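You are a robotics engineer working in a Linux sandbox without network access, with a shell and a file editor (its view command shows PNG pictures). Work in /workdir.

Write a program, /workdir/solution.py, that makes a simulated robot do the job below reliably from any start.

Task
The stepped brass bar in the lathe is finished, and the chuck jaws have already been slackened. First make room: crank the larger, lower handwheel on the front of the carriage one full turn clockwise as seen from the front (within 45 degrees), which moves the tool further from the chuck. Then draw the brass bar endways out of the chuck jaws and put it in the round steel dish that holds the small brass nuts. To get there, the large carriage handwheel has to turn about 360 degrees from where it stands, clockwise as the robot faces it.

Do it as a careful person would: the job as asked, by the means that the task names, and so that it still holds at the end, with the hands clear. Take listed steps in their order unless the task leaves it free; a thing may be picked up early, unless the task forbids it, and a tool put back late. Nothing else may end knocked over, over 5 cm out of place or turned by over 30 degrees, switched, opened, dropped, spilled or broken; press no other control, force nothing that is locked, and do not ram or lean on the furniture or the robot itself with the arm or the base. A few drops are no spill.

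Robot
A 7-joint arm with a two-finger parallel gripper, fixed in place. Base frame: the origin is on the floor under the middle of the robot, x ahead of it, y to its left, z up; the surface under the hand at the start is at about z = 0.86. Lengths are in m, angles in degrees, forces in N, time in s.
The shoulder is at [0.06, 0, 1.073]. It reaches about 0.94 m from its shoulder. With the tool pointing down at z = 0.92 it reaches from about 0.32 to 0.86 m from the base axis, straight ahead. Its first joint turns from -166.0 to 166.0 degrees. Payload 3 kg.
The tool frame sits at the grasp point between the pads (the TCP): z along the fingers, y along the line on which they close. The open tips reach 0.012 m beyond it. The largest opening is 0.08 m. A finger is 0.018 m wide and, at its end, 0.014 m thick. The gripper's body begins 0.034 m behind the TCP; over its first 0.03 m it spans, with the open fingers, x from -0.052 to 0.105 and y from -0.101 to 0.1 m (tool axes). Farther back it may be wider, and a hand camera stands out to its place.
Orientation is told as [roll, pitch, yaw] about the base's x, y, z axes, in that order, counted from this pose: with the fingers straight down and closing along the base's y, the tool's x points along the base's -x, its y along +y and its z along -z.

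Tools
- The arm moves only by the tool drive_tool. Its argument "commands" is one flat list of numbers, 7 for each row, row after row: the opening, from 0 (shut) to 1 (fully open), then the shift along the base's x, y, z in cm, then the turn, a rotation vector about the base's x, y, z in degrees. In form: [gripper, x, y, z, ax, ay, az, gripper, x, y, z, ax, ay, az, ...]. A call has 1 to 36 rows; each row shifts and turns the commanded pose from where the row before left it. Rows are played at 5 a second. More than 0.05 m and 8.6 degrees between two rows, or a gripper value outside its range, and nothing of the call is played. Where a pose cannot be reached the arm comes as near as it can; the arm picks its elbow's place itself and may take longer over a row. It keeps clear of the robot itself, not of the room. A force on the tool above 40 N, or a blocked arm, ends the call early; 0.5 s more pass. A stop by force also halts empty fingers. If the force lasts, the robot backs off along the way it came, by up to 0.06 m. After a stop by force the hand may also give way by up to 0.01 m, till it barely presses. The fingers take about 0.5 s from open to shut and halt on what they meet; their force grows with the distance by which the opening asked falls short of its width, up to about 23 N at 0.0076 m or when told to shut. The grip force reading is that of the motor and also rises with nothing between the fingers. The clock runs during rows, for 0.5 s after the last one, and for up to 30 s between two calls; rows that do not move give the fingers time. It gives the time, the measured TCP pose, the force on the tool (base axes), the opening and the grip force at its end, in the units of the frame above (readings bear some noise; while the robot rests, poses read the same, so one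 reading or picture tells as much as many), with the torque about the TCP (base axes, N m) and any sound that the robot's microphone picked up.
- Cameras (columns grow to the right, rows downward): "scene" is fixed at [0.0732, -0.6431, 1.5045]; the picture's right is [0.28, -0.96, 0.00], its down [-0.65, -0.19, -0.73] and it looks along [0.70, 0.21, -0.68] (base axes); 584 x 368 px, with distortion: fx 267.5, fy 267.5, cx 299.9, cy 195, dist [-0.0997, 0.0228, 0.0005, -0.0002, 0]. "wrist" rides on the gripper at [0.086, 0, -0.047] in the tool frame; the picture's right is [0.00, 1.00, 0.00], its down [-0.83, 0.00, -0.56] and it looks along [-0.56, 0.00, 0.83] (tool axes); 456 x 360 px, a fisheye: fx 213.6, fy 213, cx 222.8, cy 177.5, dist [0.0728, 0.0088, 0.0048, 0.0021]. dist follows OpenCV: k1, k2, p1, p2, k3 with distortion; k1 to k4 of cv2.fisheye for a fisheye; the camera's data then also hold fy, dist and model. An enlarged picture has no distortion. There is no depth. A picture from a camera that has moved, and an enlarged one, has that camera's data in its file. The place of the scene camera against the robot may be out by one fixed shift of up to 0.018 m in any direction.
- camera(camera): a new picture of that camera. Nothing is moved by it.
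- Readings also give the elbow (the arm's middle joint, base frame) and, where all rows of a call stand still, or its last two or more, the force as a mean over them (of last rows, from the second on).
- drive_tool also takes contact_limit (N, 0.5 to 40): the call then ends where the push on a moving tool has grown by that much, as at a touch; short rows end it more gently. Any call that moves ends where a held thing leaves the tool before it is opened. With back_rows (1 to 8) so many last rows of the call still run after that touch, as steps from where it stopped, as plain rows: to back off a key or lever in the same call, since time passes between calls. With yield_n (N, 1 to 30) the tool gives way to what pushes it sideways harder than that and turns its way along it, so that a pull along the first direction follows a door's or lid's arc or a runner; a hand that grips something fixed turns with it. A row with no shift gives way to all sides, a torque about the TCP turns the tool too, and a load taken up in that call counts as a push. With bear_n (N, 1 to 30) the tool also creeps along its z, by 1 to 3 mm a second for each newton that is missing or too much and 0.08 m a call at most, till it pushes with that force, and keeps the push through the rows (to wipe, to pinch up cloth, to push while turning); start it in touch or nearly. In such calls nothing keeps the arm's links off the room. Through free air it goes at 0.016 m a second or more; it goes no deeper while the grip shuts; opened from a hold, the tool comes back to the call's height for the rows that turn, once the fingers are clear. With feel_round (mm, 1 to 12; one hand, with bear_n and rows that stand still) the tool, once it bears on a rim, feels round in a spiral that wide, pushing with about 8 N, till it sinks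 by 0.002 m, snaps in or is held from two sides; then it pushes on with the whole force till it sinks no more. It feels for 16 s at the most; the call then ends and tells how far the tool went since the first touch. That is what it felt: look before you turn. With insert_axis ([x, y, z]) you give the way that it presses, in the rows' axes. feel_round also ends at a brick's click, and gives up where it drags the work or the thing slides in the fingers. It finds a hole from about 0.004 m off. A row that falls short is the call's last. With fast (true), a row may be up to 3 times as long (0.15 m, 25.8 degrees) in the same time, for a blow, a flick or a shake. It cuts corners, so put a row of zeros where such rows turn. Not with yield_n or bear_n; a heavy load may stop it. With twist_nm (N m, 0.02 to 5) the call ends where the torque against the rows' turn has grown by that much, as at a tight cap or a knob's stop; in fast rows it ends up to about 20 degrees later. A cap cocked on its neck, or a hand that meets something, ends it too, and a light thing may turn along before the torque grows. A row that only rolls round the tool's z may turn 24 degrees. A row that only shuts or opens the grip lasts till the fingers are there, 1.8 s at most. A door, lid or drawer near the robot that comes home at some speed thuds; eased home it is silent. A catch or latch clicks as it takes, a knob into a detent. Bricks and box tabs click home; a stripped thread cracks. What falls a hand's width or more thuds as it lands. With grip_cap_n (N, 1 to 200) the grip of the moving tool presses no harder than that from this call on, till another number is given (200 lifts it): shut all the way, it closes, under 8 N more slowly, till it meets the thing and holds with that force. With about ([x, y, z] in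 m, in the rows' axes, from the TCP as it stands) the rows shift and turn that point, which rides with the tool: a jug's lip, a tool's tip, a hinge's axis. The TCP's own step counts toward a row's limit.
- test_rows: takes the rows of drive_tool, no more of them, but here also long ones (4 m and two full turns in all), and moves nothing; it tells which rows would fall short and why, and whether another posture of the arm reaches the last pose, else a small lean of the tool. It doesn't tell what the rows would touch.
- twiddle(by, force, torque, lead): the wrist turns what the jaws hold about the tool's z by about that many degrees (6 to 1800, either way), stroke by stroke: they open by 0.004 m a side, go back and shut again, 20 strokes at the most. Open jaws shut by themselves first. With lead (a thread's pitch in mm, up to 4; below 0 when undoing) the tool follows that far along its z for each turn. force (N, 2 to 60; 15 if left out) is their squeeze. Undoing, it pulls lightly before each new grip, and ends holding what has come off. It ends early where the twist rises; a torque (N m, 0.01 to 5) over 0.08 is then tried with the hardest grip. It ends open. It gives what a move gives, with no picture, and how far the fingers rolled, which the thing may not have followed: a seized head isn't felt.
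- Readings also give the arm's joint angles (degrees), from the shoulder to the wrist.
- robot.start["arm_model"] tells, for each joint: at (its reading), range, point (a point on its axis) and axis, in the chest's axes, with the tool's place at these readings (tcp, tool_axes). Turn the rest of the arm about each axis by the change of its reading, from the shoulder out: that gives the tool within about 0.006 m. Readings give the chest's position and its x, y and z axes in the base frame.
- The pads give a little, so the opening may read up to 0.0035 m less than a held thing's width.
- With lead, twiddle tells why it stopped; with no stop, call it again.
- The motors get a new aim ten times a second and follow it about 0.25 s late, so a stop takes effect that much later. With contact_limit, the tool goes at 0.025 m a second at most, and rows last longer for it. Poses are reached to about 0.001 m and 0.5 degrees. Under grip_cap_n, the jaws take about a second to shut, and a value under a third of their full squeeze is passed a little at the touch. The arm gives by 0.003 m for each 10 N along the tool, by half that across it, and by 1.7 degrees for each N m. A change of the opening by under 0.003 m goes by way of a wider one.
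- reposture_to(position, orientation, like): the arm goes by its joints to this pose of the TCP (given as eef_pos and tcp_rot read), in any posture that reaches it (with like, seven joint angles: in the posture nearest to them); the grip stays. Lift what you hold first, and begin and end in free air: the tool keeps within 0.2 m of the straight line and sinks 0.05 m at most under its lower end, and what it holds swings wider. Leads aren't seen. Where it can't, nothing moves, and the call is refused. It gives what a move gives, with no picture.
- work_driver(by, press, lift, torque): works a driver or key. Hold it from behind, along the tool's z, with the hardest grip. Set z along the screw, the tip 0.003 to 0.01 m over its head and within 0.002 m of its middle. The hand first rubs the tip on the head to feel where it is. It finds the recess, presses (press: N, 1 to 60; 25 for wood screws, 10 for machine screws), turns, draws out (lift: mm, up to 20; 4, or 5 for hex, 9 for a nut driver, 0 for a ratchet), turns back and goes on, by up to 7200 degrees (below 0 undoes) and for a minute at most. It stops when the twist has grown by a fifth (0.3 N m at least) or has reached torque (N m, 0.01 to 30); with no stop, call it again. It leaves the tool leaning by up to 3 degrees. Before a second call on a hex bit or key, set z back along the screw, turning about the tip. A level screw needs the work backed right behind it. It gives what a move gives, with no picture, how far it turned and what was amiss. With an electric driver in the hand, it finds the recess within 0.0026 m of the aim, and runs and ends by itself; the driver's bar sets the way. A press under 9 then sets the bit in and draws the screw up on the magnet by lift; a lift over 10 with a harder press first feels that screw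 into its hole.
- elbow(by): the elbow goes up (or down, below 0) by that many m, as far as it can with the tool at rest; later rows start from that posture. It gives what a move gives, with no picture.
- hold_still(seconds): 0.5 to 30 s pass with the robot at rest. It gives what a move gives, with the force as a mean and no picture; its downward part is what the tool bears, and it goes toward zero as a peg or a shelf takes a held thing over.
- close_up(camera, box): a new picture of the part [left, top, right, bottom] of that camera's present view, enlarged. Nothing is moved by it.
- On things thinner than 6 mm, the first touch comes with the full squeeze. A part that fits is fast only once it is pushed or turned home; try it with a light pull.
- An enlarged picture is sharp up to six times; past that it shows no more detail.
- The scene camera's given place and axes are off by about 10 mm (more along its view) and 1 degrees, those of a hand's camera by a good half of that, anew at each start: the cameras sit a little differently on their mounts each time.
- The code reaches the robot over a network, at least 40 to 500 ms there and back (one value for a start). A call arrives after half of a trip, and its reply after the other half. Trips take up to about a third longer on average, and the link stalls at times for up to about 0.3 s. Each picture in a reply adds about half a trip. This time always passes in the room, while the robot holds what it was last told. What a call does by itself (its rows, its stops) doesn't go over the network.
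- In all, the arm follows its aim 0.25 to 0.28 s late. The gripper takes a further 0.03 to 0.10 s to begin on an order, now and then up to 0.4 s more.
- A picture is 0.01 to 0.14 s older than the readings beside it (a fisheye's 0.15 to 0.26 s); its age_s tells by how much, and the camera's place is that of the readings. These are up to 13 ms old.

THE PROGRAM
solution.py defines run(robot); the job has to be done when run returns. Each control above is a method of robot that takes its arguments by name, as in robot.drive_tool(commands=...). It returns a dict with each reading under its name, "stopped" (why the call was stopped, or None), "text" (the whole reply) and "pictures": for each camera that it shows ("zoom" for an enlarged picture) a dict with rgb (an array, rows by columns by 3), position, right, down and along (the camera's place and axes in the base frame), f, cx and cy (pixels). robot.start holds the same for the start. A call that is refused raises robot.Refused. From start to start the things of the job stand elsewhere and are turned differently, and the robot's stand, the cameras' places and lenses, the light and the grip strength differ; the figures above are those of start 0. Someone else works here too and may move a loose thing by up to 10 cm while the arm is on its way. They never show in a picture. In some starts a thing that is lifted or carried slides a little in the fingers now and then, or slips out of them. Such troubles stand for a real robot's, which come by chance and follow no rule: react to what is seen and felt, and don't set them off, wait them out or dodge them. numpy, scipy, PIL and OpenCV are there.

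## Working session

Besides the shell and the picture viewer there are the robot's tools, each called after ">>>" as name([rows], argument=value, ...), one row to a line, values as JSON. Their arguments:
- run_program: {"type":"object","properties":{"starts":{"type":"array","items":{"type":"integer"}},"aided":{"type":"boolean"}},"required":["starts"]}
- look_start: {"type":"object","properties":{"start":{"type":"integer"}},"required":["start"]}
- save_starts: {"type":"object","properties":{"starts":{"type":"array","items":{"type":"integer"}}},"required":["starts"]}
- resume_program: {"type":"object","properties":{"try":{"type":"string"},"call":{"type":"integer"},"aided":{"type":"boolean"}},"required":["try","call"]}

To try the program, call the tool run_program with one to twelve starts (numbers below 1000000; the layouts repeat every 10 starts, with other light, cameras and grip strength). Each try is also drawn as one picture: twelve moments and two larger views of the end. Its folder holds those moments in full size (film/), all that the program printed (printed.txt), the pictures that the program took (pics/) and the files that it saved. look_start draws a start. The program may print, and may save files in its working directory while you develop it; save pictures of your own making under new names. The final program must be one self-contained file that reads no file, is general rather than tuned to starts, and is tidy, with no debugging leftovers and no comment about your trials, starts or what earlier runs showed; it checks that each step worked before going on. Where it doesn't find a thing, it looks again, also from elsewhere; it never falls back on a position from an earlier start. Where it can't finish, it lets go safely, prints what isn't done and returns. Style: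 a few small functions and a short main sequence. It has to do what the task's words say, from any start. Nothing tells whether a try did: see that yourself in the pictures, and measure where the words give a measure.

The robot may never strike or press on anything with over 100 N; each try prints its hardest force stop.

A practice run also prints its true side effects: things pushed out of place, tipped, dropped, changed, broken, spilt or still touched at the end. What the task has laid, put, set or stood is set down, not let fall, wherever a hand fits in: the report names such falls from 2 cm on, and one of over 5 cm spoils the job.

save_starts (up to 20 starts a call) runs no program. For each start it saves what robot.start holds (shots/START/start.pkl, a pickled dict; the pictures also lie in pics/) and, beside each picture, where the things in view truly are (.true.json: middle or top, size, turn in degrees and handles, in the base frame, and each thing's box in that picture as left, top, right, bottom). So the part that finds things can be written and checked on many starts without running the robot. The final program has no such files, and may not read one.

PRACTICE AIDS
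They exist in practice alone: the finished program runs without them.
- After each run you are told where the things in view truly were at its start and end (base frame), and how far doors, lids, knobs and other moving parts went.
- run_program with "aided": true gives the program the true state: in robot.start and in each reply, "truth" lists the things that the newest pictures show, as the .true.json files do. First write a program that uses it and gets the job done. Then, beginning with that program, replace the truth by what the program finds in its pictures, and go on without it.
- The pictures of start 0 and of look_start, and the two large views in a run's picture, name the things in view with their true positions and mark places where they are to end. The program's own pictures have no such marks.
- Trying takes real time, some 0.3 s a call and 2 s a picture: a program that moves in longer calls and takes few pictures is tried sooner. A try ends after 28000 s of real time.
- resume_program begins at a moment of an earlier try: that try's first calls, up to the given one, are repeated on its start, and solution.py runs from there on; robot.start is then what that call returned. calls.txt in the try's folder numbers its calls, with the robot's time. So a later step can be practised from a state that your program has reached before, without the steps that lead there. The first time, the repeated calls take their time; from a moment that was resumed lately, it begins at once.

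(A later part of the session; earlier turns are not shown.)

>>> run_program(starts=[50,51,52,53,54,55,56,57,58,59])

```text
start 50: the program ran to its end; ended at 198 s after 123 calls; force stops 0; side effects: none; picture: runs/030_start50/film.png
truly, at the start (base frame, m): large carriage handwheel middle [0.676, 0.196, 0.92], turned to 1890.0 degrees (shut 0.0, open 360.0); steel parts dish middle [0.32, 0.204, 0.881], turned -168.0 degrees; speed dial middle [0.375, 0.505, 0.987], turned to 40.0 degrees (shut -120.0, open 120.0); direction switch middle [0.429, 0.451, 0.985], turned to 45.0 degrees (shut -45.0, open 45.0); black rubber mat middle [0.506, 0.578, 1.127], turned -45.0 degrees; green start button middle [0.372, 0.51, 0.932], slid to -0.0 (shut 0.0, open 0.005); red stop button middle [0.427, 0.453, 0.932], slid to -0.0 (shut 0.0, open 0.005); spare union nut middle [0.306, 0.226, 0.878], turned -76.0 degrees; spare union nut middle [0.294, 0.198, 0.878], turned -168.0 degrees; red isolator switch middle [0.174, 0.59, 0.93], turned to 90.0 degrees (shut 0.0, open 90.0); spare union nut middle [0.317, 0.178, 0.878], turned -145.0 degrees; spare union nut middle [0.343, 0.193, 0.878], turned -122.0 degrees; lathe chuck middle [0.599, 0.475, 1.052], turned to -0.0 degrees (shut 0.0, open 360.0); chuck jaw middle [0.61, 0.433, 1.045], slid to 0.0008 (shut -0.001, open 0.009); belt door middle [0.405, 0.676, 1.015], turned to 0.0 degrees (shut 0.0, open 88.0)
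truly, at the end (base frame, m): large carriage handwheel middle [0.69, 0.182, 0.92], turned to 2250.2 degrees (shut 0.0, open 360.0); stepped brass bar middle [0.354, 0.212, 0.878], turned -170.0 degrees; steel parts dish middle [0.32, 0.204, 0.881], turned -168.0 degrees; spare union nut middle [0.337, 0.223, 0.878], turned -99.0 degrees; spare union nut middle [0.343, 0.193, 0.878], turned -122.0 degrees; spare union nut middle [0.306, 0.226, 0.878], turned -76.0 degrees; spare union nut middle [0.317, 0.178, 0.878], turned -145.0 degrees; spare union nut middle [0.294, 0.198, 0.878], turned -168.0 degrees; direction switch middle [0.429, 0.451, 0.985], turned to 45.0 degrees (shut -45.0, open 45.0); red stop button middle [0.427, 0.453, 0.932], slid to -0.0 (shut 0.0, open 0.005); chuck jaw middle [0.61, 0.433, 1.045], slid to 0.0008 (shut -0.001, open 0.009); cross slide handwheel middle [0.676, 0.147, 0.998], turned to 0.2 degrees (shut 0.0, open 360.0); lathe chuck middle [0.599, 0.475, 1.052], turned to -0.0 degrees (shut 0.0, open 360.0); chuck jaw middle [0.629, 0.453, 1.075], slid to 0.0008 (shut -0.001, open 0.009); swarf-covered tool holder middle [0.719, 0.285, 1.073], turned -45.0 degrees; tool post lever middle [0.723, 0.228, 1.101], turned to 0.0 degrees (shut 0.0, open 90.0)
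truly, parts that move: large carriage handwheel turns from 0 (shut) to 360 (open) degrees: 1890 at the start, 1888.1 to 2250.2 on the way, 2250.2 at the end; speed dial turns from -120 (shut) to 120 (open) degrees: 40 at the start, 40 to 40 on the way, 40 at the end; direction switch turns from -45 (shut) to 45 (open) degrees: 45 at the start, 45 to 45 on the way, 45 at the end; green start button slides from 0 (shut) to 5 (open) mm: -0 at the start, -0 to -0 on the way, -0 at the end; red stop button slides from 0 (shut) to 5 (open) mm: -0 at the start, -0 to -0 on the way, -0 at the end; red isolator switch turns from 0 (shut) to 90 (open) degrees: 90 at the start, 90 to 90 on the way, 90 at the end; lathe chuck turns from 0 (shut) to 360 (open) degrees: -0 at the start, -0 to -0 on the way, -0 at the end; chuck jaw slides from -1 (shut) to 9 (open) mm: 0.8 at the start, 0.8 to 0.8 on the way, 0.8 at the end

start 51: the program ran to its end; ended at 184 s after 123 calls; force stops 0; side effects: none; picture: runs/030_start51/film.png
truly, at the start (base frame, m): large carriage handwheel middle [0.64, 0.231, 0.92], turned to 1890.0 degrees (shut 0.0, open 360.0); stepped brass bar middle [0.592, 0.483, 1.051], turned 45.0 degrees; steel parts dish middle [0.163, 0.33, 0.881], turned 40.0 degrees; tool post lever middle [0.673, 0.278, 1.101], turned to 0.0 degrees (shut 0.0, open 90.0); swarf-covered tool holder middle [0.67, 0.335, 1.073], turned -45.0 degrees; cross slide handwheel middle [0.626, 0.197, 0.998], turned to 0.0 degrees (shut 0.0, open 360.0); chuck jaw middle [0.574, 0.469, 1.045], slid to 0.0008 (shut -0.001, open 0.009); chuck jaw middle [0.594, 0.488, 1.075], slid to 0.0008 (shut -0.001, open 0.009); top slide middle [0.703, 0.282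, 1.038], slid to -0.0 (shut -0.008, open 0.03); lathe chuck middle [0.564, 0.511, 1.052], turned to -0.0 degrees (shut 0.0, open 360.0); direction switch middle [0.394, 0.486, 0.985], turned to 45.0 degrees (shut -45.0, open 45.0); black rubber mat middle [0.47, 0.613, 1.127], turned -45.0 degrees; cross slide middle [0.719, 0.286, 1.004], slid to 0.0 (shut -0.02, open 0.012); speed dial middle [0.34, 0.541, 0.987], turned to 40.0 degrees (shut -120.0, open 120.0); red stop button middle [0.392, 0.488, 0.932], slid to -0.0 (shut 0.0, open 0.005); small top slide handwheel middle [0.782, 0.203, 1.033], turned to 0.0 degrees (shut 0.0, open 360.0)
truly, at the end (base frame, m): large carriage handwheel middle [0.655, 0.217, 0.92], turned to 2253.0 degrees (shut 0.0, open 360.0); stepped brass bar middle [0.203, 0.333, 0.878], turned -178.0 degrees; steel parts dish middle [0.163, 0.33, 0.881], turned 40.0 degrees; spare union nut middle [0.183, 0.347, 0.878], turned 40.0 degrees; spare union nut middle [0.154, 0.354, 0.878], turned 63.0 degrees; spare union nut middle [0.186, 0.317, 0.878], turned 132.0 degrees; spare union nut middle [0.137, 0.328, 0.878], turned 86.0 degrees; spare union nut middle [0.157, 0.305, 0.878], turned 109.0 degrees; speed dial middle [0.34, 0.541, 0.987], turned to 40.0 degrees (shut -120.0, open 120.0); direction switch middle [0.394, 0.486, 0.985], turned to 45.0 degrees (shut -45.0, open 45.0); green start button middle [0.336, 0.546, 0.932], slid to -0.0 (shut 0.0, open 0.005); red stop button middle [0.392, 0.488, 0.932], slid to -0.0 (shut 0.0, open 0.005); red isolator switch middle [0.139, 0.625, 0.93], turned to 90.0 degrees (shut 0.0, open 90.0); black rubber mat middle [0.47, 0.613, 1.127], turned -45.0 degrees; belt door middle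 [0.37, 0.711, 1.015], turned to 0.0 degrees (shut 0.0, open 88.0); chuck jaw middle [0.574, 0.469, 1.045], slid to 0.0008 (shut -0.001, open 0.009)
truly, parts that move: large carriage handwheel turns from 0 (shut) to 360 (open) degrees: 1890 at the start, 1890 to 2253 on the way, 2253 at the end; tool post lever turns from 0 (shut) to 90 (open) degrees: 0 at the start, 0 to 0 on the way, 0 at the end; cross slide handwheel turns from 0 (shut) to 360 (open) degrees: 0 at the start, 0 to 0.2 on the way, 0.2 at the end; chuck jaw slides from -1 (shut) to 9 (open) mm: 0.8 at the start, 0.8 to 0.8 on the way, 0.8 at the end; top slide slides from -8 (shut) to 30 (open) mm: -0 at the start, -0 to -0 on the way, -0 at the end; lathe chuck turns from 0 (shut) to 360 (open) degrees: -0 at the start, -0 to -0 on the way, -0 at the end; direction switch turns from -45 (shut) to 45 (open) degrees: 45 at the start, 45 to 45 on the way, 45 at the end; cross slide slides from -20 (shut) to 12 (open) mm: 0 at the start, 0 to 0 on the way, 0 at the end

start 52: the program ran to its end; ended at 211 s after 126 calls; force stops 0; side effects: none; picture: runs/030_start52/film.png
truly, at the start (base frame, m): large carriage handwheel middle [0.64, 0.231, 0.92], turned to 1890.0 degrees (shut 0.0, open 360.0); stepped brass bar middle [0.592, 0.483, 1.051], turned 45.0 degrees; steel parts dish middle [0.296, 0.218, 0.881], turned -35.0 degrees
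truly, at the end (base frame, m): large carriage handwheel middle [0.654, 0.217, 0.92], turned to 2251.8 degrees (shut 0.0, open 360.0); stepped brass bar middle [0.305, 0.257, 0.878], turned 74.0 degrees; steel parts dish middle [0.296, 0.218, 0.881], turned -35.0 degrees; spare union nut middle [0.316, 0.233, 0.878], turned -12.0 degrees; spare union nut middle [0.287, 0.242, 0.878], turned 11.0 degrees; spare union nut middle [0.317, 0.203, 0.878], turned -35.0 degrees; spare union nut middle [0.27, 0.217, 0.878], turned 34.0 degrees; spare union nut middle [0.288, 0.193, 0.878], turned 57.0 degrees; direction switch middle [0.394, 0.486, 0.985], turned to 45.0 degrees (shut -45.0, open 45.0); red stop button middle [0.392, 0.488, 0.932], slid to -0.0 (shut 0.0, open 0.005); cross slide handwheel middle [0.64, 0.183, 0.998], turned to 0.2 degrees (shut 0.0, open 360.0); chuck jaw middle [0.574, 0.469, 1.045], slid to 0.0008 (shut -0.001, open 0.009); lathe chuck middle [0.564, 0.511, 1.052], turned to 0.0 degrees (shut 0.0, open 360.0); swarf-covered tool holder middle [0.684, 0.321, 1.073], turned -45.0 degrees; tool post lever middle [0.688, 0.264, 1.101], turned to 0.0 degrees (shut 0.0, open 90.0); top slide middle [0.718, 0.267, 1.038], slid to -0.0 (shut -0.008, open 0.03)
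truly, parts that move: large carriage handwheel turns from 0 (shut) to 360 (open) degrees: 1890 at the start, 1890 to 2251.8 on the way, 2251.8 at the end; direction switch turns from -45 (shut) to 45 (open) degrees: 45 at the start, 45 to 45 on the way, 45 at the end; speed dial turns from -120 (shut) to 120 (open) degrees: 40 at the start, 40 to 40 on the way, 40 at the end; chuck jaw slides from -1 (shut) to 9 (open) mm: 0.8 at the start, 0.8 to 0.8 on the way, 0.8 at the end; lathe chuck turns from 0 (shut) to 360 (open) degrees: -0 at the start, -0 to -0 on the way, 0 at the end; tool post lever turns from 0 (shut) to 90 (open) degrees: 0 at the start, 0 to 0 on the way, 0 at the end; red stop button slides from 0 (shut) to 5 (open) mm: -0 at the start, -0 to -0 on the way, -0 at the end; green start button slides from 0 (shut) to 5 (open) mm: -0 at the start, -0 to -0 on the way, -0 at the end

start 53: the program ran to its end; ended at 178 s after 123 calls; force stops 0; side effects: none; picture: runs/030_start53/film.png
truly, at the start (base frame, m): large carriage handwheel middle [0.616, -0.289, 0.92], turned to 1890.0 degrees (shut 0.0, open 360.0); stepped brass bar middle [0.76, -0.077, 1.051], turned 0.0 degrees; steel parts dish middle [0.448, 0.032, 0.881], turned -24.0 degrees; cross slide handwheel middle [0.582, -0.304, 0.998], turned to 0.0 degrees (shut 0.0, open 360.0); tool post lever middle [0.673, -0.28, 1.101], turned to 0.0 degrees (shut 0.0, open 90.0); top slide middle [0.696, -0.298, 1.038], slid to -0.0 (shut -0.008, open 0.03); small top slide handwheel middle [0.696, -0.409, 1.033], turned to 0.0 degrees (shut 0.0, open 360.0); swarf-covered tool holder middle [0.71, -0.237, 1.073], turned -90.0 degrees; feed lever middle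 [0.619, -0.376, 0.93], turned to 0.0 degrees (shut 0.0, open 50.0)
truly, at the end (base frame, m): large carriage handwheel middle [0.616, -0.309, 0.92], turned to 2253.0 degrees (shut 0.0, open 360.0); stepped brass bar middle [0.422, 0.001, 0.878], turned -19.0 degrees; steel parts dish middle [0.448, 0.032, 0.881], turned -24.0 degrees; direction switch middle [0.622, 0.065, 0.985], turned to 45.0 degrees (shut -45.0, open 45.0); spare union nut middle [0.472, 0.021, 0.878], turned -24.0 degrees; spare union nut middle [0.465, 0.051, 0.878], turned -1.0 degrees; red stop button middle [0.623, 0.068, 0.932], slid to -0.0 (shut 0.0, open 0.005); spare union nut middle [0.446, 0.006, 0.878], turned 68.0 degrees; speed dial middle [0.623, 0.142, 0.987], turned to 40.0 degrees (shut -120.0, open 120.0); spare union nut middle [0.435, 0.054, 0.878], turned 22.0 degrees; spare union nut middle [0.423, 0.026, 0.878], turned 45.0 degrees; green start button middle [0.624, 0.148, 0.932], slid to -0.0 (shut 0.0, open 0.005); chuck jaw middle [0.738, -0.075, 1.045], slid to 0.0008 (shut -0.001, open 0.009); lathe chuck middle [0.759, -0.038, 1.052], turned to -0.0 degrees (shut 0.0, open 360.0); black rubber mat middle [0.766, 0.101, 1.127], turned -90.0 degrees; chuck jaw middle [0.765, -0.075, 1.075], slid to 0.0008 (shut -0.001, open 0.009)
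truly, parts that move: large carriage handwheel turns from 0 (shut) to 360 (open) degrees: 1890 at the start, 1890 to 2253 on the way, 2253 at the end; cross slide handwheel turns from 0 (shut) to 360 (open) degrees: 0 at the start, 0 to 0.2 on the way, 0.2 at the end; tool post lever turns from 0 (shut) to 90 (open) degrees: 0 at the start, 0 to 0 on the way, 0 at the end; top slide slides from -8 (shut) to 30 (open) mm: -0 at the start, -0 to -0 on the way, -0 at the end; small top slide handwheel turns from 0 (shut) to 360 (open) degrees: 0 at the start, 0 to 0 on the way, 0 at the end; feed lever turns from 0 (shut) to 50 (open) degrees: 0 at the start, 0 to 0.1 on the way, 0.1 at the end; direction switch turns from -45 (shut) to 45 (open) degrees: 45 at the start, 45 to 45 on the way, 45 at the end; chuck jaw slides from -1 (shut) to 9 (open) mm: 0.8 at the start, 0.8 to 0.8 on the way, 0.8 at the end

start 54: the program ran to its end; ended at 172 s after 123 calls; force stops 0; side effects: none; picture: runs/030_start54/film.png
truly, at the start (base frame, m): large carriage handwheel middle [0.569, 0.302, 0.92], turned to 1890.0 degrees (shut 0.0, open 360.0); stepped brass bar middle [0.521, 0.553, 1.051], turned 45.0 degrees; steel parts dish middle [0.243, 0.255, 0.881], turned -143.0 degrees; tool post lever middle [0.603, 0.349, 1.101], turned to 0.0 degrees (shut 0.0, open 90.0); cross slide handwheel middle [0.555, 0.268, 0.998], turned to 0.0 degrees (shut 0.0, open 360.0); top slide middle [0.633, 0.352, 1.038], slid to -0.0 (shut -0.008, open 0.03); swarf-covered tool holder middle [0.599, 0.406, 1.073], turned -45.0 degrees; small top slide handwheel middle [0.711, 0.273, 1.033], turned to 0.0 degrees (shut 0.0, open 360.0); cross slide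 middle [0.648, 0.357, 1.004], slid to 0.0 (shut -0.02, open 0.012); feed lever middle [0.633, 0.243, 0.93], turned to 0.0 degrees (shut 0.0, open 50.0); tailstock quill middle [0.761, 0.314, 1.052], slid to 0.0 (shut 0.0, open 0.036); tailstock clamp lever middle [0.808, 0.193, 1.043], turned to 0.0 degrees (shut 0.0, open 60.0)
truly, at the end (base frame, m): large carriage handwheel middle [0.584, 0.288, 0.92], turned to 2251.8 degrees (shut 0.0, open 360.0); stepped brass bar middle [0.202, 0.256, 0.878], turned -179.0 degrees; steel parts dish middle [0.243, 0.255, 0.881], turned -143.0 degrees; spare union nut middle [0.25, 0.28, 0.878], turned -74.0 degrees; spare union nut middle [0.269, 0.256, 0.878], turned -97.0 degrees; spare union nut middle [0.221, 0.27, 0.878], turned -51.0 degrees; spare union nut middle [0.251, 0.231, 0.878], turned -120.0 degrees; spare union nut middle [0.222, 0.24, 0.878], turned -143.0 degrees; direction switch middle [0.323, 0.557, 0.985], turned to 45.0 degrees (shut -45.0, open 45.0); cross slide handwheel middle [0.57, 0.253, 0.998], turned to 0.2 degrees (shut 0.0, open 360.0); swarf-covered tool holder middle [0.613, 0.391, 1.073], turned -45.0 degrees; tool post lever middle [0.617, 0.334, 1.101], turned to 0.0 degrees (shut 0.0, open 90.0); lathe chuck middle [0.493, 0.581, 1.052], turned to 0.0 degrees (shut 0.0, open 360.0); top slide middle [0.647, 0.338, 1.038], slid to -0.0 (shut -0.008, open 0.03); cross slide middle [0.662, 0.343, 1.004], slid to 0.0 (shut -0.02, open 0.012); feed lever middle [0.648, 0.228, 0.93], turned to 0.1 degrees (shut 0.0, open 50.0)
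truly, parts that move: large carriage handwheel turns from 0 (shut) to 360 (open) degrees: 1890 at the start, 1890 to 2251.8 on the way, 2251.8 at the end; tool post lever turns from 0 (shut) to 90 (open) degrees: 0 at the start, 0 to 0 on the way, 0 at the end; cross slide handwheel turns from 0 (shut) to 360 (open) degrees: 0 at the start, 0 to 0.2 on the way, 0.2 at the end; top slide slides from -8 (shut) to 30 (open) mm: -0 at the start, -0 to -0 on the way, -0 at the end; small top slide handwheel turns from 0 (shut) to 360 (open) degrees: 0 at the start, 0 to 0 on the way, 0 at the end; cross slide slides from -20 (shut) to 12 (open) mm: 0 at the start, 0 to 0 on the way, 0 at the end; feed lever turns from 0 (shut) to 50 (open) degrees: 0 at the start, 0 to 0.1 on the way, 0.1 at the end; tailstock quill slides from 0 (shut) to 36 (open) mm: 0 at the start, 0 to 0 on the way, 0 at the end

start 55: the program ran to its end; ended at 232 s after 123 calls; force stops 0; side effects: none; picture: runs/030_start55/film.png
truly, at the start (base frame, m): large carriage handwheel middle [0.569, 0.302, 0.92], turned to 1890.0 degrees (shut 0.0, open 360.0); stepped brass bar middle [0.521, 0.553, 1.051], turned 45.0 degrees; steel parts dish middle [0.193, 0.404, 0.881], turned -136.0 degrees; tool post lever middle [0.603, 0.349, 1.101], turned to 0.0 degrees (shut 0.0, open 90.0); cross slide handwheel middle [0.555, 0.268, 0.998], turned to 0.0 degrees (shut 0.0, open 360.0); swarf-covered tool holder middle [0.599, 0.406, 1.073], turned -45.0 degrees; top slide middle [0.633, 0.352, 1.038], slid to -0.0 (shut -0.008, open 0.03); chuck jaw middle [0.504, 0.539, 1.045], slid to 0.0008 (shut -0.001, open 0.009); chuck jaw middle [0.523, 0.559, 1.075], slid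 to 0.0008 (shut -0.001, open 0.009); cross slide middle [0.648, 0.357, 1.004], slid to 0.0 (shut -0.02, open 0.012); lathe chuck middle [0.493, 0.581, 1.052], turned to -0.0 degrees (shut 0.0, open 360.0); small top slide handwheel middle [0.711, 0.273, 1.033], turned to 0.0 degrees (shut 0.0, open 360.0); chuck jaw middle [0.532, 0.567, 1.036], slid to 0.0008 (shut -0.001, open 0.009); direction switch middle [0.323, 0.557, 0.985], turned to 45.0 degrees (shut -45.0, open 45.0); feed lever middle [0.633, 0.243, 0.93], turned to 0.0 degrees (shut 0.0, open 50.0); lathe carriage middle [0.675, 0.37, 0.967], slid to 0.105 (shut -0.024, open 0.13)
truly, at the end (base frame, m): large carriage handwheel middle [0.584, 0.288, 0.92], turned to 2252.6 degrees (shut 0.0, open 360.0); stepped brass bar middle [0.216, 0.429, 0.878], turned 176.0 degrees; steel parts dish middle [0.193, 0.404, 0.881], turned -135.0 degrees; direction switch middle [0.323, 0.557, 0.985], turned to 45.0 degrees (shut -45.0, open 45.0); spare union nut middle [0.197, 0.429, 0.878], turned -66.0 degrees; spare union nut middle [0.219, 0.408, 0.878], turned -89.0 degrees; spare union nut middle [0.17, 0.415, 0.878], turned -43.0 degrees; spare union nut middle [0.205, 0.381, 0.878], turned -112.0 degrees; spare union nut middle [0.174, 0.386, 0.878], turned -135.0 degrees; speed dial middle [0.269, 0.611, 0.987], turned to 40.0 degrees (shut -120.0, open 120.0); red stop button middle [0.321, 0.559, 0.932], slid to -0.0 (shut 0.0, open 0.005); green start button middle [0.266, 0.616, 0.932], slid to -0.0 (shut 0.0, open 0.005); chuck jaw middle [0.504, 0.539, 1.045], slid to 0.0008 (shut -0.001, open 0.009); lathe chuck middle [0.493, 0.581, 1.052], turned to -0.0 degrees (shut 0.0, open 360.0); black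 rubber mat middle [0.4, 0.684, 1.127], turned -45.0 degrees; chuck jaw middle [0.523, 0.559, 1.075], slid to 0.0008 (shut -0.001, open 0.009)
truly, parts that move: large carriage handwheel turns from 0 (shut) to 360 (open) degrees: 1890 at the start, 1890 to 2252.6 on the way, 2252.6 at the end; tool post lever turns from 0 (shut) to 90 (open) degrees: 0 at the start, 0 to 0 on the way, 0 at the end; cross slide handwheel turns from 0 (shut) to 360 (open) degrees: 0 at the start, 0 to 0.2 on the way, 0.2 at the end; top slide slides from -8 (shut) to 30 (open) mm: -0 at the start, -0 to -0 on the way, -0 at the end; chuck jaw slides from -1 (shut) to 9 (open) mm: 0.8 at the start, 0.8 to 0.8 on the way, 0.8 at the end; cross slide slides from -20 (shut) to 12 (open) mm: 0 at the start, 0 to 0 on the way, 0 at the end; lathe chuck turns from 0 (shut) to 360 (open) degrees: -0 at the start, -0 to -0 on the way, -0 at the end; small top slide handwheel turns from 0 (shut) to 360 (open) degrees: 0 at the start, 0 to 0 on the way, 0 at the end

start 56: the program ran to its end; ended at 182 s after 123 calls; force stops 0; side effects: none; picture: runs/030_start56/film.png
truly, at the start (base frame, m): large carriage handwheel middle [0.666, -0.289, 0.92], turned to 1890.0 degrees (shut 0.0, open 360.0); stepped brass bar middle [0.81, -0.077, 1.051], turned 0.0 degrees; steel parts dish middle [0.385, 0.002, 0.881], turned -20.0 degrees; cross slide handwheel middle [0.632, -0.304, 0.998], turned to 0.0 degrees (shut 0.0, open 360.0); tool post lever middle [0.723, -0.28, 1.101], turned to 0.0 degrees (shut 0.0, open 90.0)
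truly, at the end (base frame, m): large carriage handwheel middle [0.666, -0.309, 0.92], turned to 2252.6 degrees (shut 0.0, open 360.0); stepped brass bar middle [0.419, 0.01, 0.878], turned 14.0 degrees; steel parts dish middle [0.385, 0.002, 0.881], turned -20.0 degrees; spare union nut middle [0.409, -0.007, 0.878], turned -20.0 degrees; spare union nut middle [0.401, 0.022, 0.878], turned 3.0 degrees; spare union nut middle [0.384, -0.024, 0.878], turned 72.0 degrees; spare union nut middle [0.37, 0.023, 0.878], turned 26.0 degrees; spare union nut middle [0.36, -0.005, 0.878], turned 49.0 degrees; direction switch middle [0.672, 0.065, 0.985], turned to 45.0 degrees (shut -45.0, open 45.0); red stop button middle [0.673, 0.068, 0.932], slid to -0.0 (shut 0.0, open 0.005); speed dial middle [0.673, 0.142, 0.987], turned to 40.0 degrees (shut -120.0, open 120.0); green start button middle [0.674, 0.148, 0.932], slid to -0.0 (shut 0.0, open 0.005); chuck jaw middle [0.787, -0.075, 1.045], slid to 0.0009 (shut -0.001, open 0.009); lathe chuck middle [0.809, -0.038, 1.052], turned to -0.0 degrees (shut 0.0, open 360.0); cross slide handwheel middle [0.632, -0.324, 0.998], turned to 0.2 degrees (shut 0.0, open 360.0); chuck jaw middle [0.816, -0.075, 1.075], slid to 0.0009 (shut -0.001, open 0.009)
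truly, parts that move: large carriage handwheel turns from 0 (shut) to 360 (open) degrees: 1890 at the start, 1889.5 to 2252.6 on the way, 2252.6 at the end; cross slide handwheel turns from 0 (shut) to 360 (open) degrees: 0 at the start, 0 to 0.2 on the way, 0.2 at the end; tool post lever turns from 0 (shut) to 90 (open) degrees: 0 at the start, 0 to 0 on the way, 0 at the end; direction switch turns from -45 (shut) to 45 (open) degrees: 45 at the start, 45 to 45 on the way, 45 at the end; chuck jaw slides from -1 (shut) to 9 (open) mm: 0.8 at the start, 0.8 to 0.9 on the way, 0.9 at the end; lathe chuck turns from 0 (shut) to 360 (open) degrees: -0 at the start, -0 to -0 on the way, -0 at the end; red stop button slides from 0 (shut) to 5 (open) mm: -0 at the start, -0 to -0 on the way, -0 at the end; top slide slides from -8 (shut) to 30 (open) mm: -0 at the start, -0 to -0 on the way, -0 at the end

start 57: the program ran to its end; ended at 176 s after 123 calls; force stops 0; side effects: none; picture: runs/030_start57/film.png
truly, at the start (base frame, m): large carriage handwheel middle [0.676, 0.196, 0.92], turned to 1890.0 degrees (shut 0.0, open 360.0); stepped brass bar middle [0.627, 0.447, 1.051], turned 45.0 degrees; steel parts dish middle [0.215, 0.412, 0.881], turned -165.0 degrees; direction switch middle [0.429, 0.451, 0.985], turned to 45.0 degrees (shut -45.0, open 45.0); black rubber mat middle [0.506, 0.578, 1.127], turned -45.0 degrees; speed dial middle [0.375, 0.505, 0.987], turned to 40.0 degrees (shut -120.0, open 120.0); lathe chuck middle [0.599, 0.475, 1.052], turned to -0.0 degrees (shut 0.0, open 360.0); red stop button middle [0.427, 0.453, 0.932], slid to -0.0 (shut 0.0, open 0.005); tool post lever middle [0.709, 0.242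, 1.101], turned to 0.0 degrees (shut 0.0, open 90.0); swarf-covered tool holder middle [0.705, 0.3, 1.073], turned -45.0 degrees; green start button middle [0.372, 0.51, 0.932], slid to -0.0 (shut 0.0, open 0.005); spare union nut middle [0.239, 0.403, 0.878], turned -119.0 degrees; cross slide handwheel middle [0.662, 0.161, 0.998], turned to 0.0 degrees (shut 0.0, open 360.0); spare union nut middle [0.214, 0.386, 0.878], turned -142.0 degrees; spare union nut middle [0.231, 0.432, 0.878], turned -96.0 degrees
truly, at the end (base frame, m): large carriage handwheel middle [0.69, 0.182, 0.92], turned to 2251.8 degrees (shut 0.0, open 360.0); stepped brass bar middle [0.247, 0.42, 0.878], turned 16.0 degrees; steel parts dish middle [0.215, 0.412, 0.881], turned -165.0 degrees; speed dial middle [0.375, 0.505, 0.987], turned to 40.0 degrees (shut -120.0, open 120.0); spare union nut middle [0.231, 0.432, 0.878], turned -96.0 degrees; spare union nut middle [0.239, 0.403, 0.878], turned -119.0 degrees; spare union nut middle [0.2, 0.433, 0.878], turned -73.0 degrees; spare union nut middle [0.214, 0.386, 0.878], turned -142.0 degrees; spare union nut middle [0.19, 0.405, 0.878], turned -165.0 degrees; green start button middle [0.372, 0.51, 0.932], slid to -0.0 (shut 0.0, open 0.005); direction switch middle [0.429, 0.451, 0.985], turned to 45.0 degrees (shut -45.0, open 45.0); red isolator switch middle [0.174, 0.59, 0.93], turned to 90.0 degrees (shut 0.0, open 90.0); red stop button middle [0.427, 0.453, 0.932], slid to -0.0 (shut 0.0, open 0.005); belt door middle [0.405, 0.676, 1.015], turned to 0.0 degrees (shut 0.0, open 88.0); black rubber mat middle [0.506, 0.578, 1.127], turned -45.0 degrees; chuck key middle [0.084, 0.663, 0.866], turned 137.0 degrees
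truly, parts that move: large carriage handwheel turns from 0 (shut) to 360 (open) degrees: 1890 at the start, 1890 to 2251.8 on the way, 2251.8 at the end; direction switch turns from -45 (shut) to 45 (open) degrees: 45 at the start, 45 to 45 on the way, 45 at the end; speed dial turns from -120 (shut) to 120 (open) degrees: 40 at the start, 40 to 40 on the way, 40 at the end; lathe chuck turns from 0 (shut) to 360 (open) degrees: -0 at the start, -0 to -0 on the way, -0 at the end; red stop button slides from 0 (shut) to 5 (open) mm: -0 at the start, -0 to -0 on the way, -0 at the end; tool post lever turns from 0 (shut) to 90 (open) degrees: 0 at the start, 0 to 0 on the way, 0 at the end; green start button slides from 0 (shut) to 5 (open) mm: -0 at the start, -0 to -0 on the way, -0 at the end; cross slide handwheel turns from 0 (shut) to 360 (open) degrees: 0 at the start, 0 to 0.2 on the way, 0.2 at the end

start 58: the program ran to its end; ended at 180 s after 123 calls; force stops 0; side effects: none; picture: runs/030_start58/film.png
truly, at the start (base frame, m): large carriage handwheel middle [0.428, 0.514, 0.92], turned to 1890.0 degrees (shut 0.0, open 360.0); stepped brass bar middle [0.379, 0.766, 1.051], turned 45.0 degrees; steel parts dish middle [0.15, 0.481, 0.881], turned 69.0 degrees; tool post lever middle [0.461, 0.561, 1.101], turned to 0.0 degrees (shut 0.0, open 90.0); swarf-covered tool holder middle [0.458, 0.618, 1.073], turned -45.0 degrees; cross slide handwheel middle [0.414, 0.48, 0.998], turned to 0.0 degrees (shut 0.0, open 360.0); chuck jaw middle [0.362, 0.752, 1.045], slid to 0.0008 (shut -0.001, open 0.009); chuck jaw middle [0.382, 0.771, 1.075], slid to 0.0008 (shut -0.001, open 0.009); top slide middle [0.491, 0.565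, 1.038], slid to -0.0 (shut -0.008, open 0.03); direction switch middle [0.182, 0.769, 0.985], turned to 45.0 degrees (shut -45.0, open 45.0); lathe chuck middle [0.351, 0.793, 1.052], turned to -0.0 degrees (shut 0.0, open 360.0); spare union nut middle [0.159, 0.505, 0.878], turned 69.0 degrees; spare union nut middle [0.176, 0.48, 0.878], turned 161.0 degrees; spare union nut middle [0.13, 0.497, 0.878], turned 92.0 degrees; spare union nut middle [0.157, 0.456, 0.878], turned 138.0 degrees; spare union nut middle [0.128, 0.466, 0.878], turned 115.0 degrees
truly, at the end (base frame, m): large carriage handwheel middle [0.442, 0.5, 0.92], turned to 2251.1 degrees (shut 0.0, open 360.0); stepped brass bar middle [0.136, 0.443, 0.878], turned -148.0 degrees; steel parts dish middle [0.15, 0.481, 0.881], turned 69.0 degrees; spare union nut middle [0.159, 0.505, 0.878], turned 69.0 degrees; spare union nut middle [0.176, 0.48, 0.878], turned 161.0 degrees; spare union nut middle [0.13, 0.497, 0.878], turned 92.0 degrees; spare union nut middle [0.157, 0.456, 0.878], turned 138.0 degrees; spare union nut middle [0.128, 0.466, 0.878], turned 115.0 degrees; cross slide handwheel middle [0.428, 0.465, 0.998], turned to 0.2 degrees (shut 0.0, open 360.0); red stop button middle [0.18, 0.771, 0.932], slid to -0.0 (shut 0.0, open 0.005); chuck jaw middle [0.362, 0.752, 1.045], slid to 0.0008 (shut -0.001, open 0.009); swarf-covered tool holder middle [0.472, 0.604, 1.073], turned -45.0 degrees; tool post lever middle [0.475, 0.546, 1.101], turned to 0.0 degrees (shut 0.0, open 90.0); speed dial middle [0.128, 0.824, 0.987], turned to 40.0 degrees (shut -120.0, open 120.0); lathe chuck middle [0.351, 0.793, 1.052], turned to -0.0 degrees (shut 0.0, open 360.0); chuck jaw middle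 [0.382, 0.771, 1.075], slid to 0.0008 (shut -0.001, open 0.009)
truly, parts that move: large carriage handwheel turns from 0 (shut) to 360 (open) degrees: 1890 at the start, 1888.1 to 2251.1 on the way, 2251.1 at the end; tool post lever turns from 0 (shut) to 90 (open) degrees: 0 at the start, 0 to 0 on the way, 0 at the end; cross slide handwheel turns from 0 (shut) to 360 (open) degrees: 0 at the start, 0 to 0.2 on the way, 0.2 at the end; chuck jaw slides from -1 (shut) to 9 (open) mm: 0.8 at the start, 0.8 to 0.8 on the way, 0.8 at the end; top slide slides from -8 (shut) to 30 (open) mm: -0 at the start, -0 to -0 on the way, -0 at the end; direction switch turns from -45 (shut) to 45 (open) degrees: 45 at the start, 45 to 45 on the way, 45 at the end; lathe chuck turns from 0 (shut) to 360 (open) degrees: -0 at the start, -0 to -0 on the way, -0 at the end; red stop button slides from 0 (shut) to 5 (open) mm: -0 at the start, -0 to -0 on the way, -0 at the end

start 59: the program ran to its end; ended at 192 s after 123 calls; force stops 0; side effects: none; picture: runs/030_start59/film.png
truly, at the start (base frame, m): large carriage handwheel middle [0.373, -0.64, 0.92], turned to 1890.0 degrees (shut 0.0, open 360.0); stepped brass bar middle [0.624, -0.591, 1.051], turned -45.0 degrees; steel parts dish middle [0.519, -0.172, 0.881], turned 12.0 degrees
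truly, at the end (base frame, m): large carriage handwheel middle [0.359, -0.654, 0.92], turned to 2250.4 degrees (shut 0.0, open 360.0); stepped brass bar middle [0.557, -0.188, 0.878], turned -24.0 degrees; steel parts dish middle [0.519, -0.172, 0.881], turned 12.0 degrees; spare union nut middle [0.532, -0.195, 0.878], turned 104.0 degrees; spare union nut middle [0.544, -0.167, 0.878], turned 12.0 degrees; spare union nut middle [0.502, -0.192, 0.878], turned 81.0 degrees; spare union nut middle [0.522, -0.147, 0.878], turned 35.0 degrees; spare union nut middle [0.495, -0.162, 0.878], turned 58.0 degrees; speed dial middle [0.682, -0.34, 0.987], turned to 40.0 degrees (shut -120.0, open 120.0); direction switch middle [0.628, -0.394, 0.985], turned to 45.0 degrees (shut -45.0, open 45.0); green start button middle [0.687, -0.336, 0.932], slid to -0.0 (shut 0.0, open 0.005); red stop button middle [0.63, -0.392, 0.932], slid to -0.0 (shut 0.0, open 0.005); red isolator switch middle [0.767, -0.138, 0.93], turned to 90.0 degrees (shut 0.0, open 90.0); black rubber mat middle [0.755, -0.47, 1.127], turned -135.0 degrees; belt door middle [0.853, -0.369, 1.015], turned to 0.0 degrees (shut 0.0, open 88.0); lathe chuck middle [0.652, -0.563, 1.052], turned to -0.0 degrees (shut 0.0, open 360.0)
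truly, parts that move: large carriage handwheel turns from 0 (shut) to 360 (open) degrees: 1890 at the start, 1890 to 2250.4 on the way, 2250.4 at the end; tool post lever turns from 0 (shut) to 90 (open) degrees: 0 at the start, 0 to 0 on the way, 0 at the end; direction switch turns from -45 (shut) to 45 (open) degrees: 45 at the start, 45 to 45 on the way, 45 at the end; cross slide handwheel turns from 0 (shut) to 360 (open) degrees: 0 at the start, 0 to 0.2 on the way, 0.2 at the end; chuck jaw slides from -1 (shut) to 9 (open) mm: 0.8 at the start, 0.8 to 0.8 on the way, 0.8 at the end; lathe chuck turns from 0 (shut) to 360 (open) degrees: -0 at the start, -0 to -0 on the way, -0 at the end; red stop button slides from 0 (shut) to 5 (open) mm: -0 at the start, -0 to -0 on the way, -0 at the end; speed dial turns from -120 (shut) to 120 (open) degrees: 40 at the start, 40 to 40 on the way, 40 at the end
```

```bash
cd /workdir && for s in 50 51 52 53 54 55 56 57 58 59; do echo "== $s: $(wc -c < runs/030_start$s/printed.txt) bytes printed"; cat runs/030_start$s/printed.txt; done; ls runs/030_start55 runs/030_start55/pics | head -70; cat mont.py; sed -n 340,378p solution.py
```

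```text
== 50: 0 bytes printed
== 51: 0 bytes printed
== 52: 0 bytes printed
== 53: 0 bytes printed
== 54: 0 bytes printed
== 55: 0 bytes printed
== 56: 0 bytes printed
== 57: 0 bytes printed
== 58: 0 bytes printed
== 59: 0 bytes printed
runs/030_start55:
calls.txt
film
film.png
pics
printed.txt
solution.py

runs/030_start55/pics:
000_scene.json
000_scene.png
000_wrist.json
000_wrist.png
005_zoom.json
005_zoom.png
008_zoom.json
008_zoom.png
012_zoom.json
012_zoom.png
016_zoom.json
016_zoom.png
022_zoom.json
022_zoom.png
026_zoom.json
026_zoom.png
097_zoom.json
097_zoom.png
101_zoom.json
101_zoom.png
108_zoom.json
108_zoom.png
112_zoom.json
112_zoom.png
131_wrist.json
131_wrist.png
134_zoom.json
134_zoom.png
139_zoom.json
139_zoom.png
149_wrist.json
149_wrist.png
152_zoom.json
152_zoom.png
import cv2,numpy as np,sys
def mont(files,out,cols,scale=1):
    ims=[cv2.imread(f) for f in files]
    ims=[cv2.resize(i,None,fx=scale,fy=scale,interpolation=cv2.INTER_CUBIC if scale>1 else cv2.INTER_AREA) for i in ims]
    h=max(i.shape[0] for i in ims);w=max(i.shape[1] for i in ims)
    rows=(len(ims)+cols-1)//cols
    M=np.zeros((rows*h,cols*w,3),np.uint8)
    for k,i in enumerate(ims):
        M[k//cols*h:k//cols*h+i.shape[0],k%cols*w:k%cols*w+i.shape[1]]=i
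    cv2.imwrite(out,M)
if __name__=='__main__':
    mont(sys.argv[4:],sys.argv[1],int(sys.argv[2]),float(sys.argv[3]))
def handle_spot(angle, depth=HANDLE_GRIP):
    """Where the crank handle is with the wheel turned clockwise from handle-up, seen from the front."""
    return [depth, 0, WHEEL[2]] + HANDLE_RADIUS * turn(X, angle) @ Z


def handle_angle(views, carriage):
    """The angle at which a dark peg stands out from the wheel."""
    def likeness(angle):
        peg = rod(handle_spot(angle, -0.042), handle_spot(angle, -0.059), 0.0058)
        shades = [np.mean(np.max(view.colours(carriage(peg[0])), 0)) / view.rgb.mean() for view in views]
        return outline_strength(views, carriage, [peg], np.zeros((1, 3)), 0.0012)[0] - 0.2 * max(shades)
    return max(range(-180, 180, 2), key=likeness)


def brass_spots(view, dish):
    """The brass-coloured spots on the floor of the dish."""
    points = grid(dish([0, 0, NUT_TOP - 0.002]), 0.055, 0.001)
    red, green, blue = view.colours(points)
    yellow = (np.minimum(red, 1.2 * green) - blue) / (red + 20)
    brass = ndimage.binary_opening(yellow > np.median(yellow) + 0.25, np.ones((3, 3)))
    return points[brass & (np.linalg.norm(dish.local(points)[..., :2], axis=-1) < 0.055)]


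def find_bar(view, centre, half):
    """A frame along the bar that lies near the centre: a strip yellower than its surroundings."""
    found = []
    for yaw in range(0, 180, 3):
        points = Frame(centre, yaw)(grid(0 * Z, half + 0.045, 0.0015))
        _, green, blue = view.colours(points)
        yellow = ndimage.uniform_filter(np.log((green + 8) / (blue + 8)), 3)
        mean = ndimage.uniform_filter(yellow, (39, 1))
        beside = np.maximum(np.roll(mean, 6, 1), np.roll(mean, -6, 1)).clip(np.median(yellow))
        score = 0.75 * ndimage.minimum_filter(yellow, (27, 1)) + 0.25 * mean - beside
        score[np.linalg.norm(points - centre, axis=-1) > half] = -np.inf
        i, j = np.unravel_index(score.argmax(), score.shape)
        ahead, behind = (abs(row[j] - row[[j - 6, j + 6]].mean()) for row in yellow[[i + 27, i - 27]])
        towards_grey_end = np.sign(ahead - behind) * X
        found.append((score[i, j], Frame(points[i, j], yaw).shifted(0.009 * towards_grey_end)))
    score, bar = max(found, key=lambda pair: pair[0])
```

View /workdir/runs/030_start55/film.png

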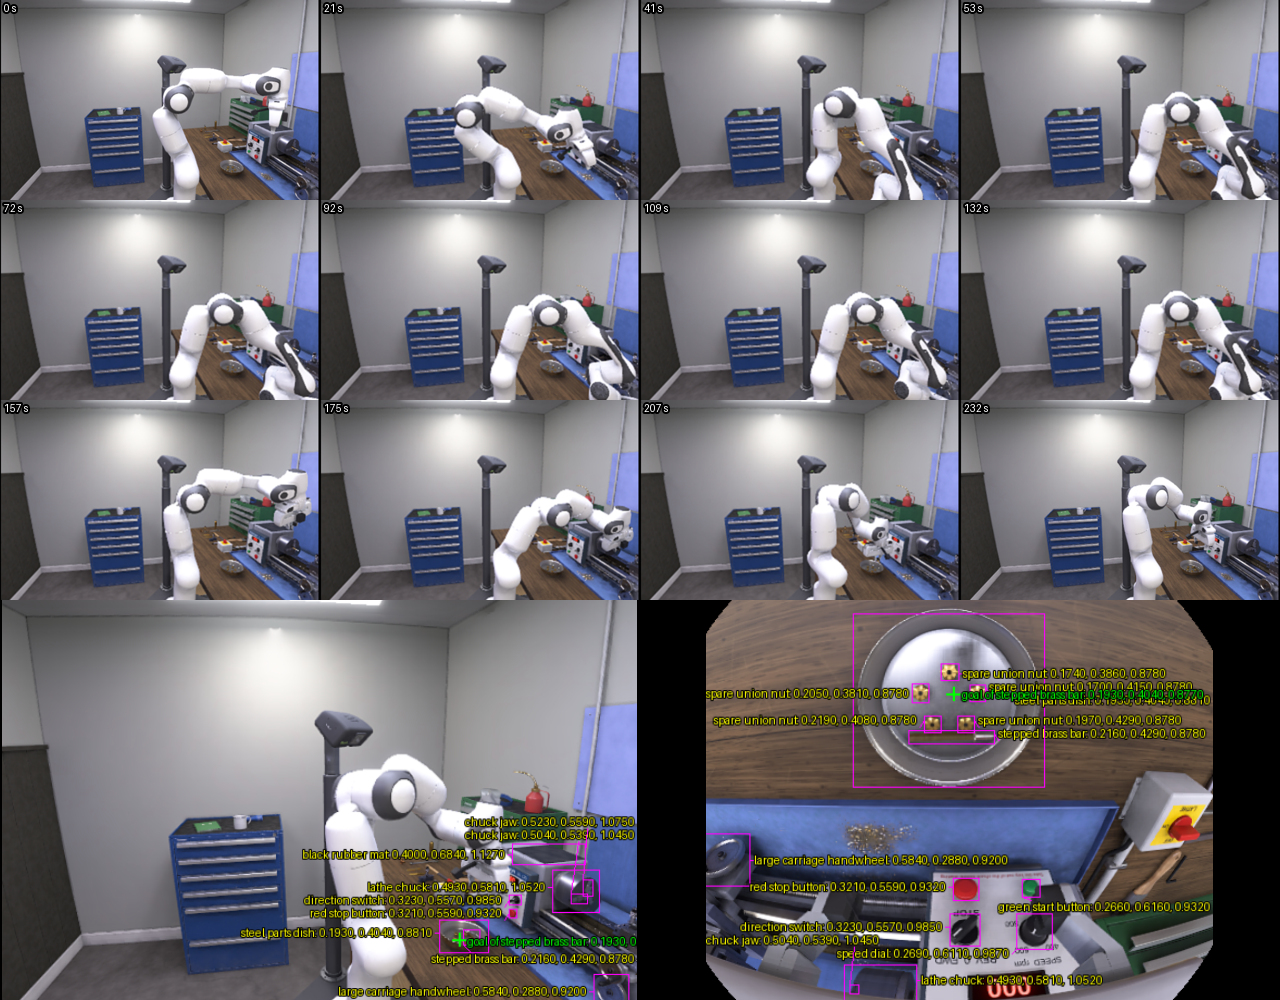

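```bash
cd /workdir && files=""; for s in 50 51 52 53 54 55 56 57 58 59; do f=$(ls runs/030_start$s/pics/*_zoom.png | tail -1); files="$files $f"; done; python3 mont.py m_final.png 5 0.4 $files; python3 -c "
import cv2;print(cv2.imread('m_final.png').shape)"
```

```text
(364, 910, 3)
```

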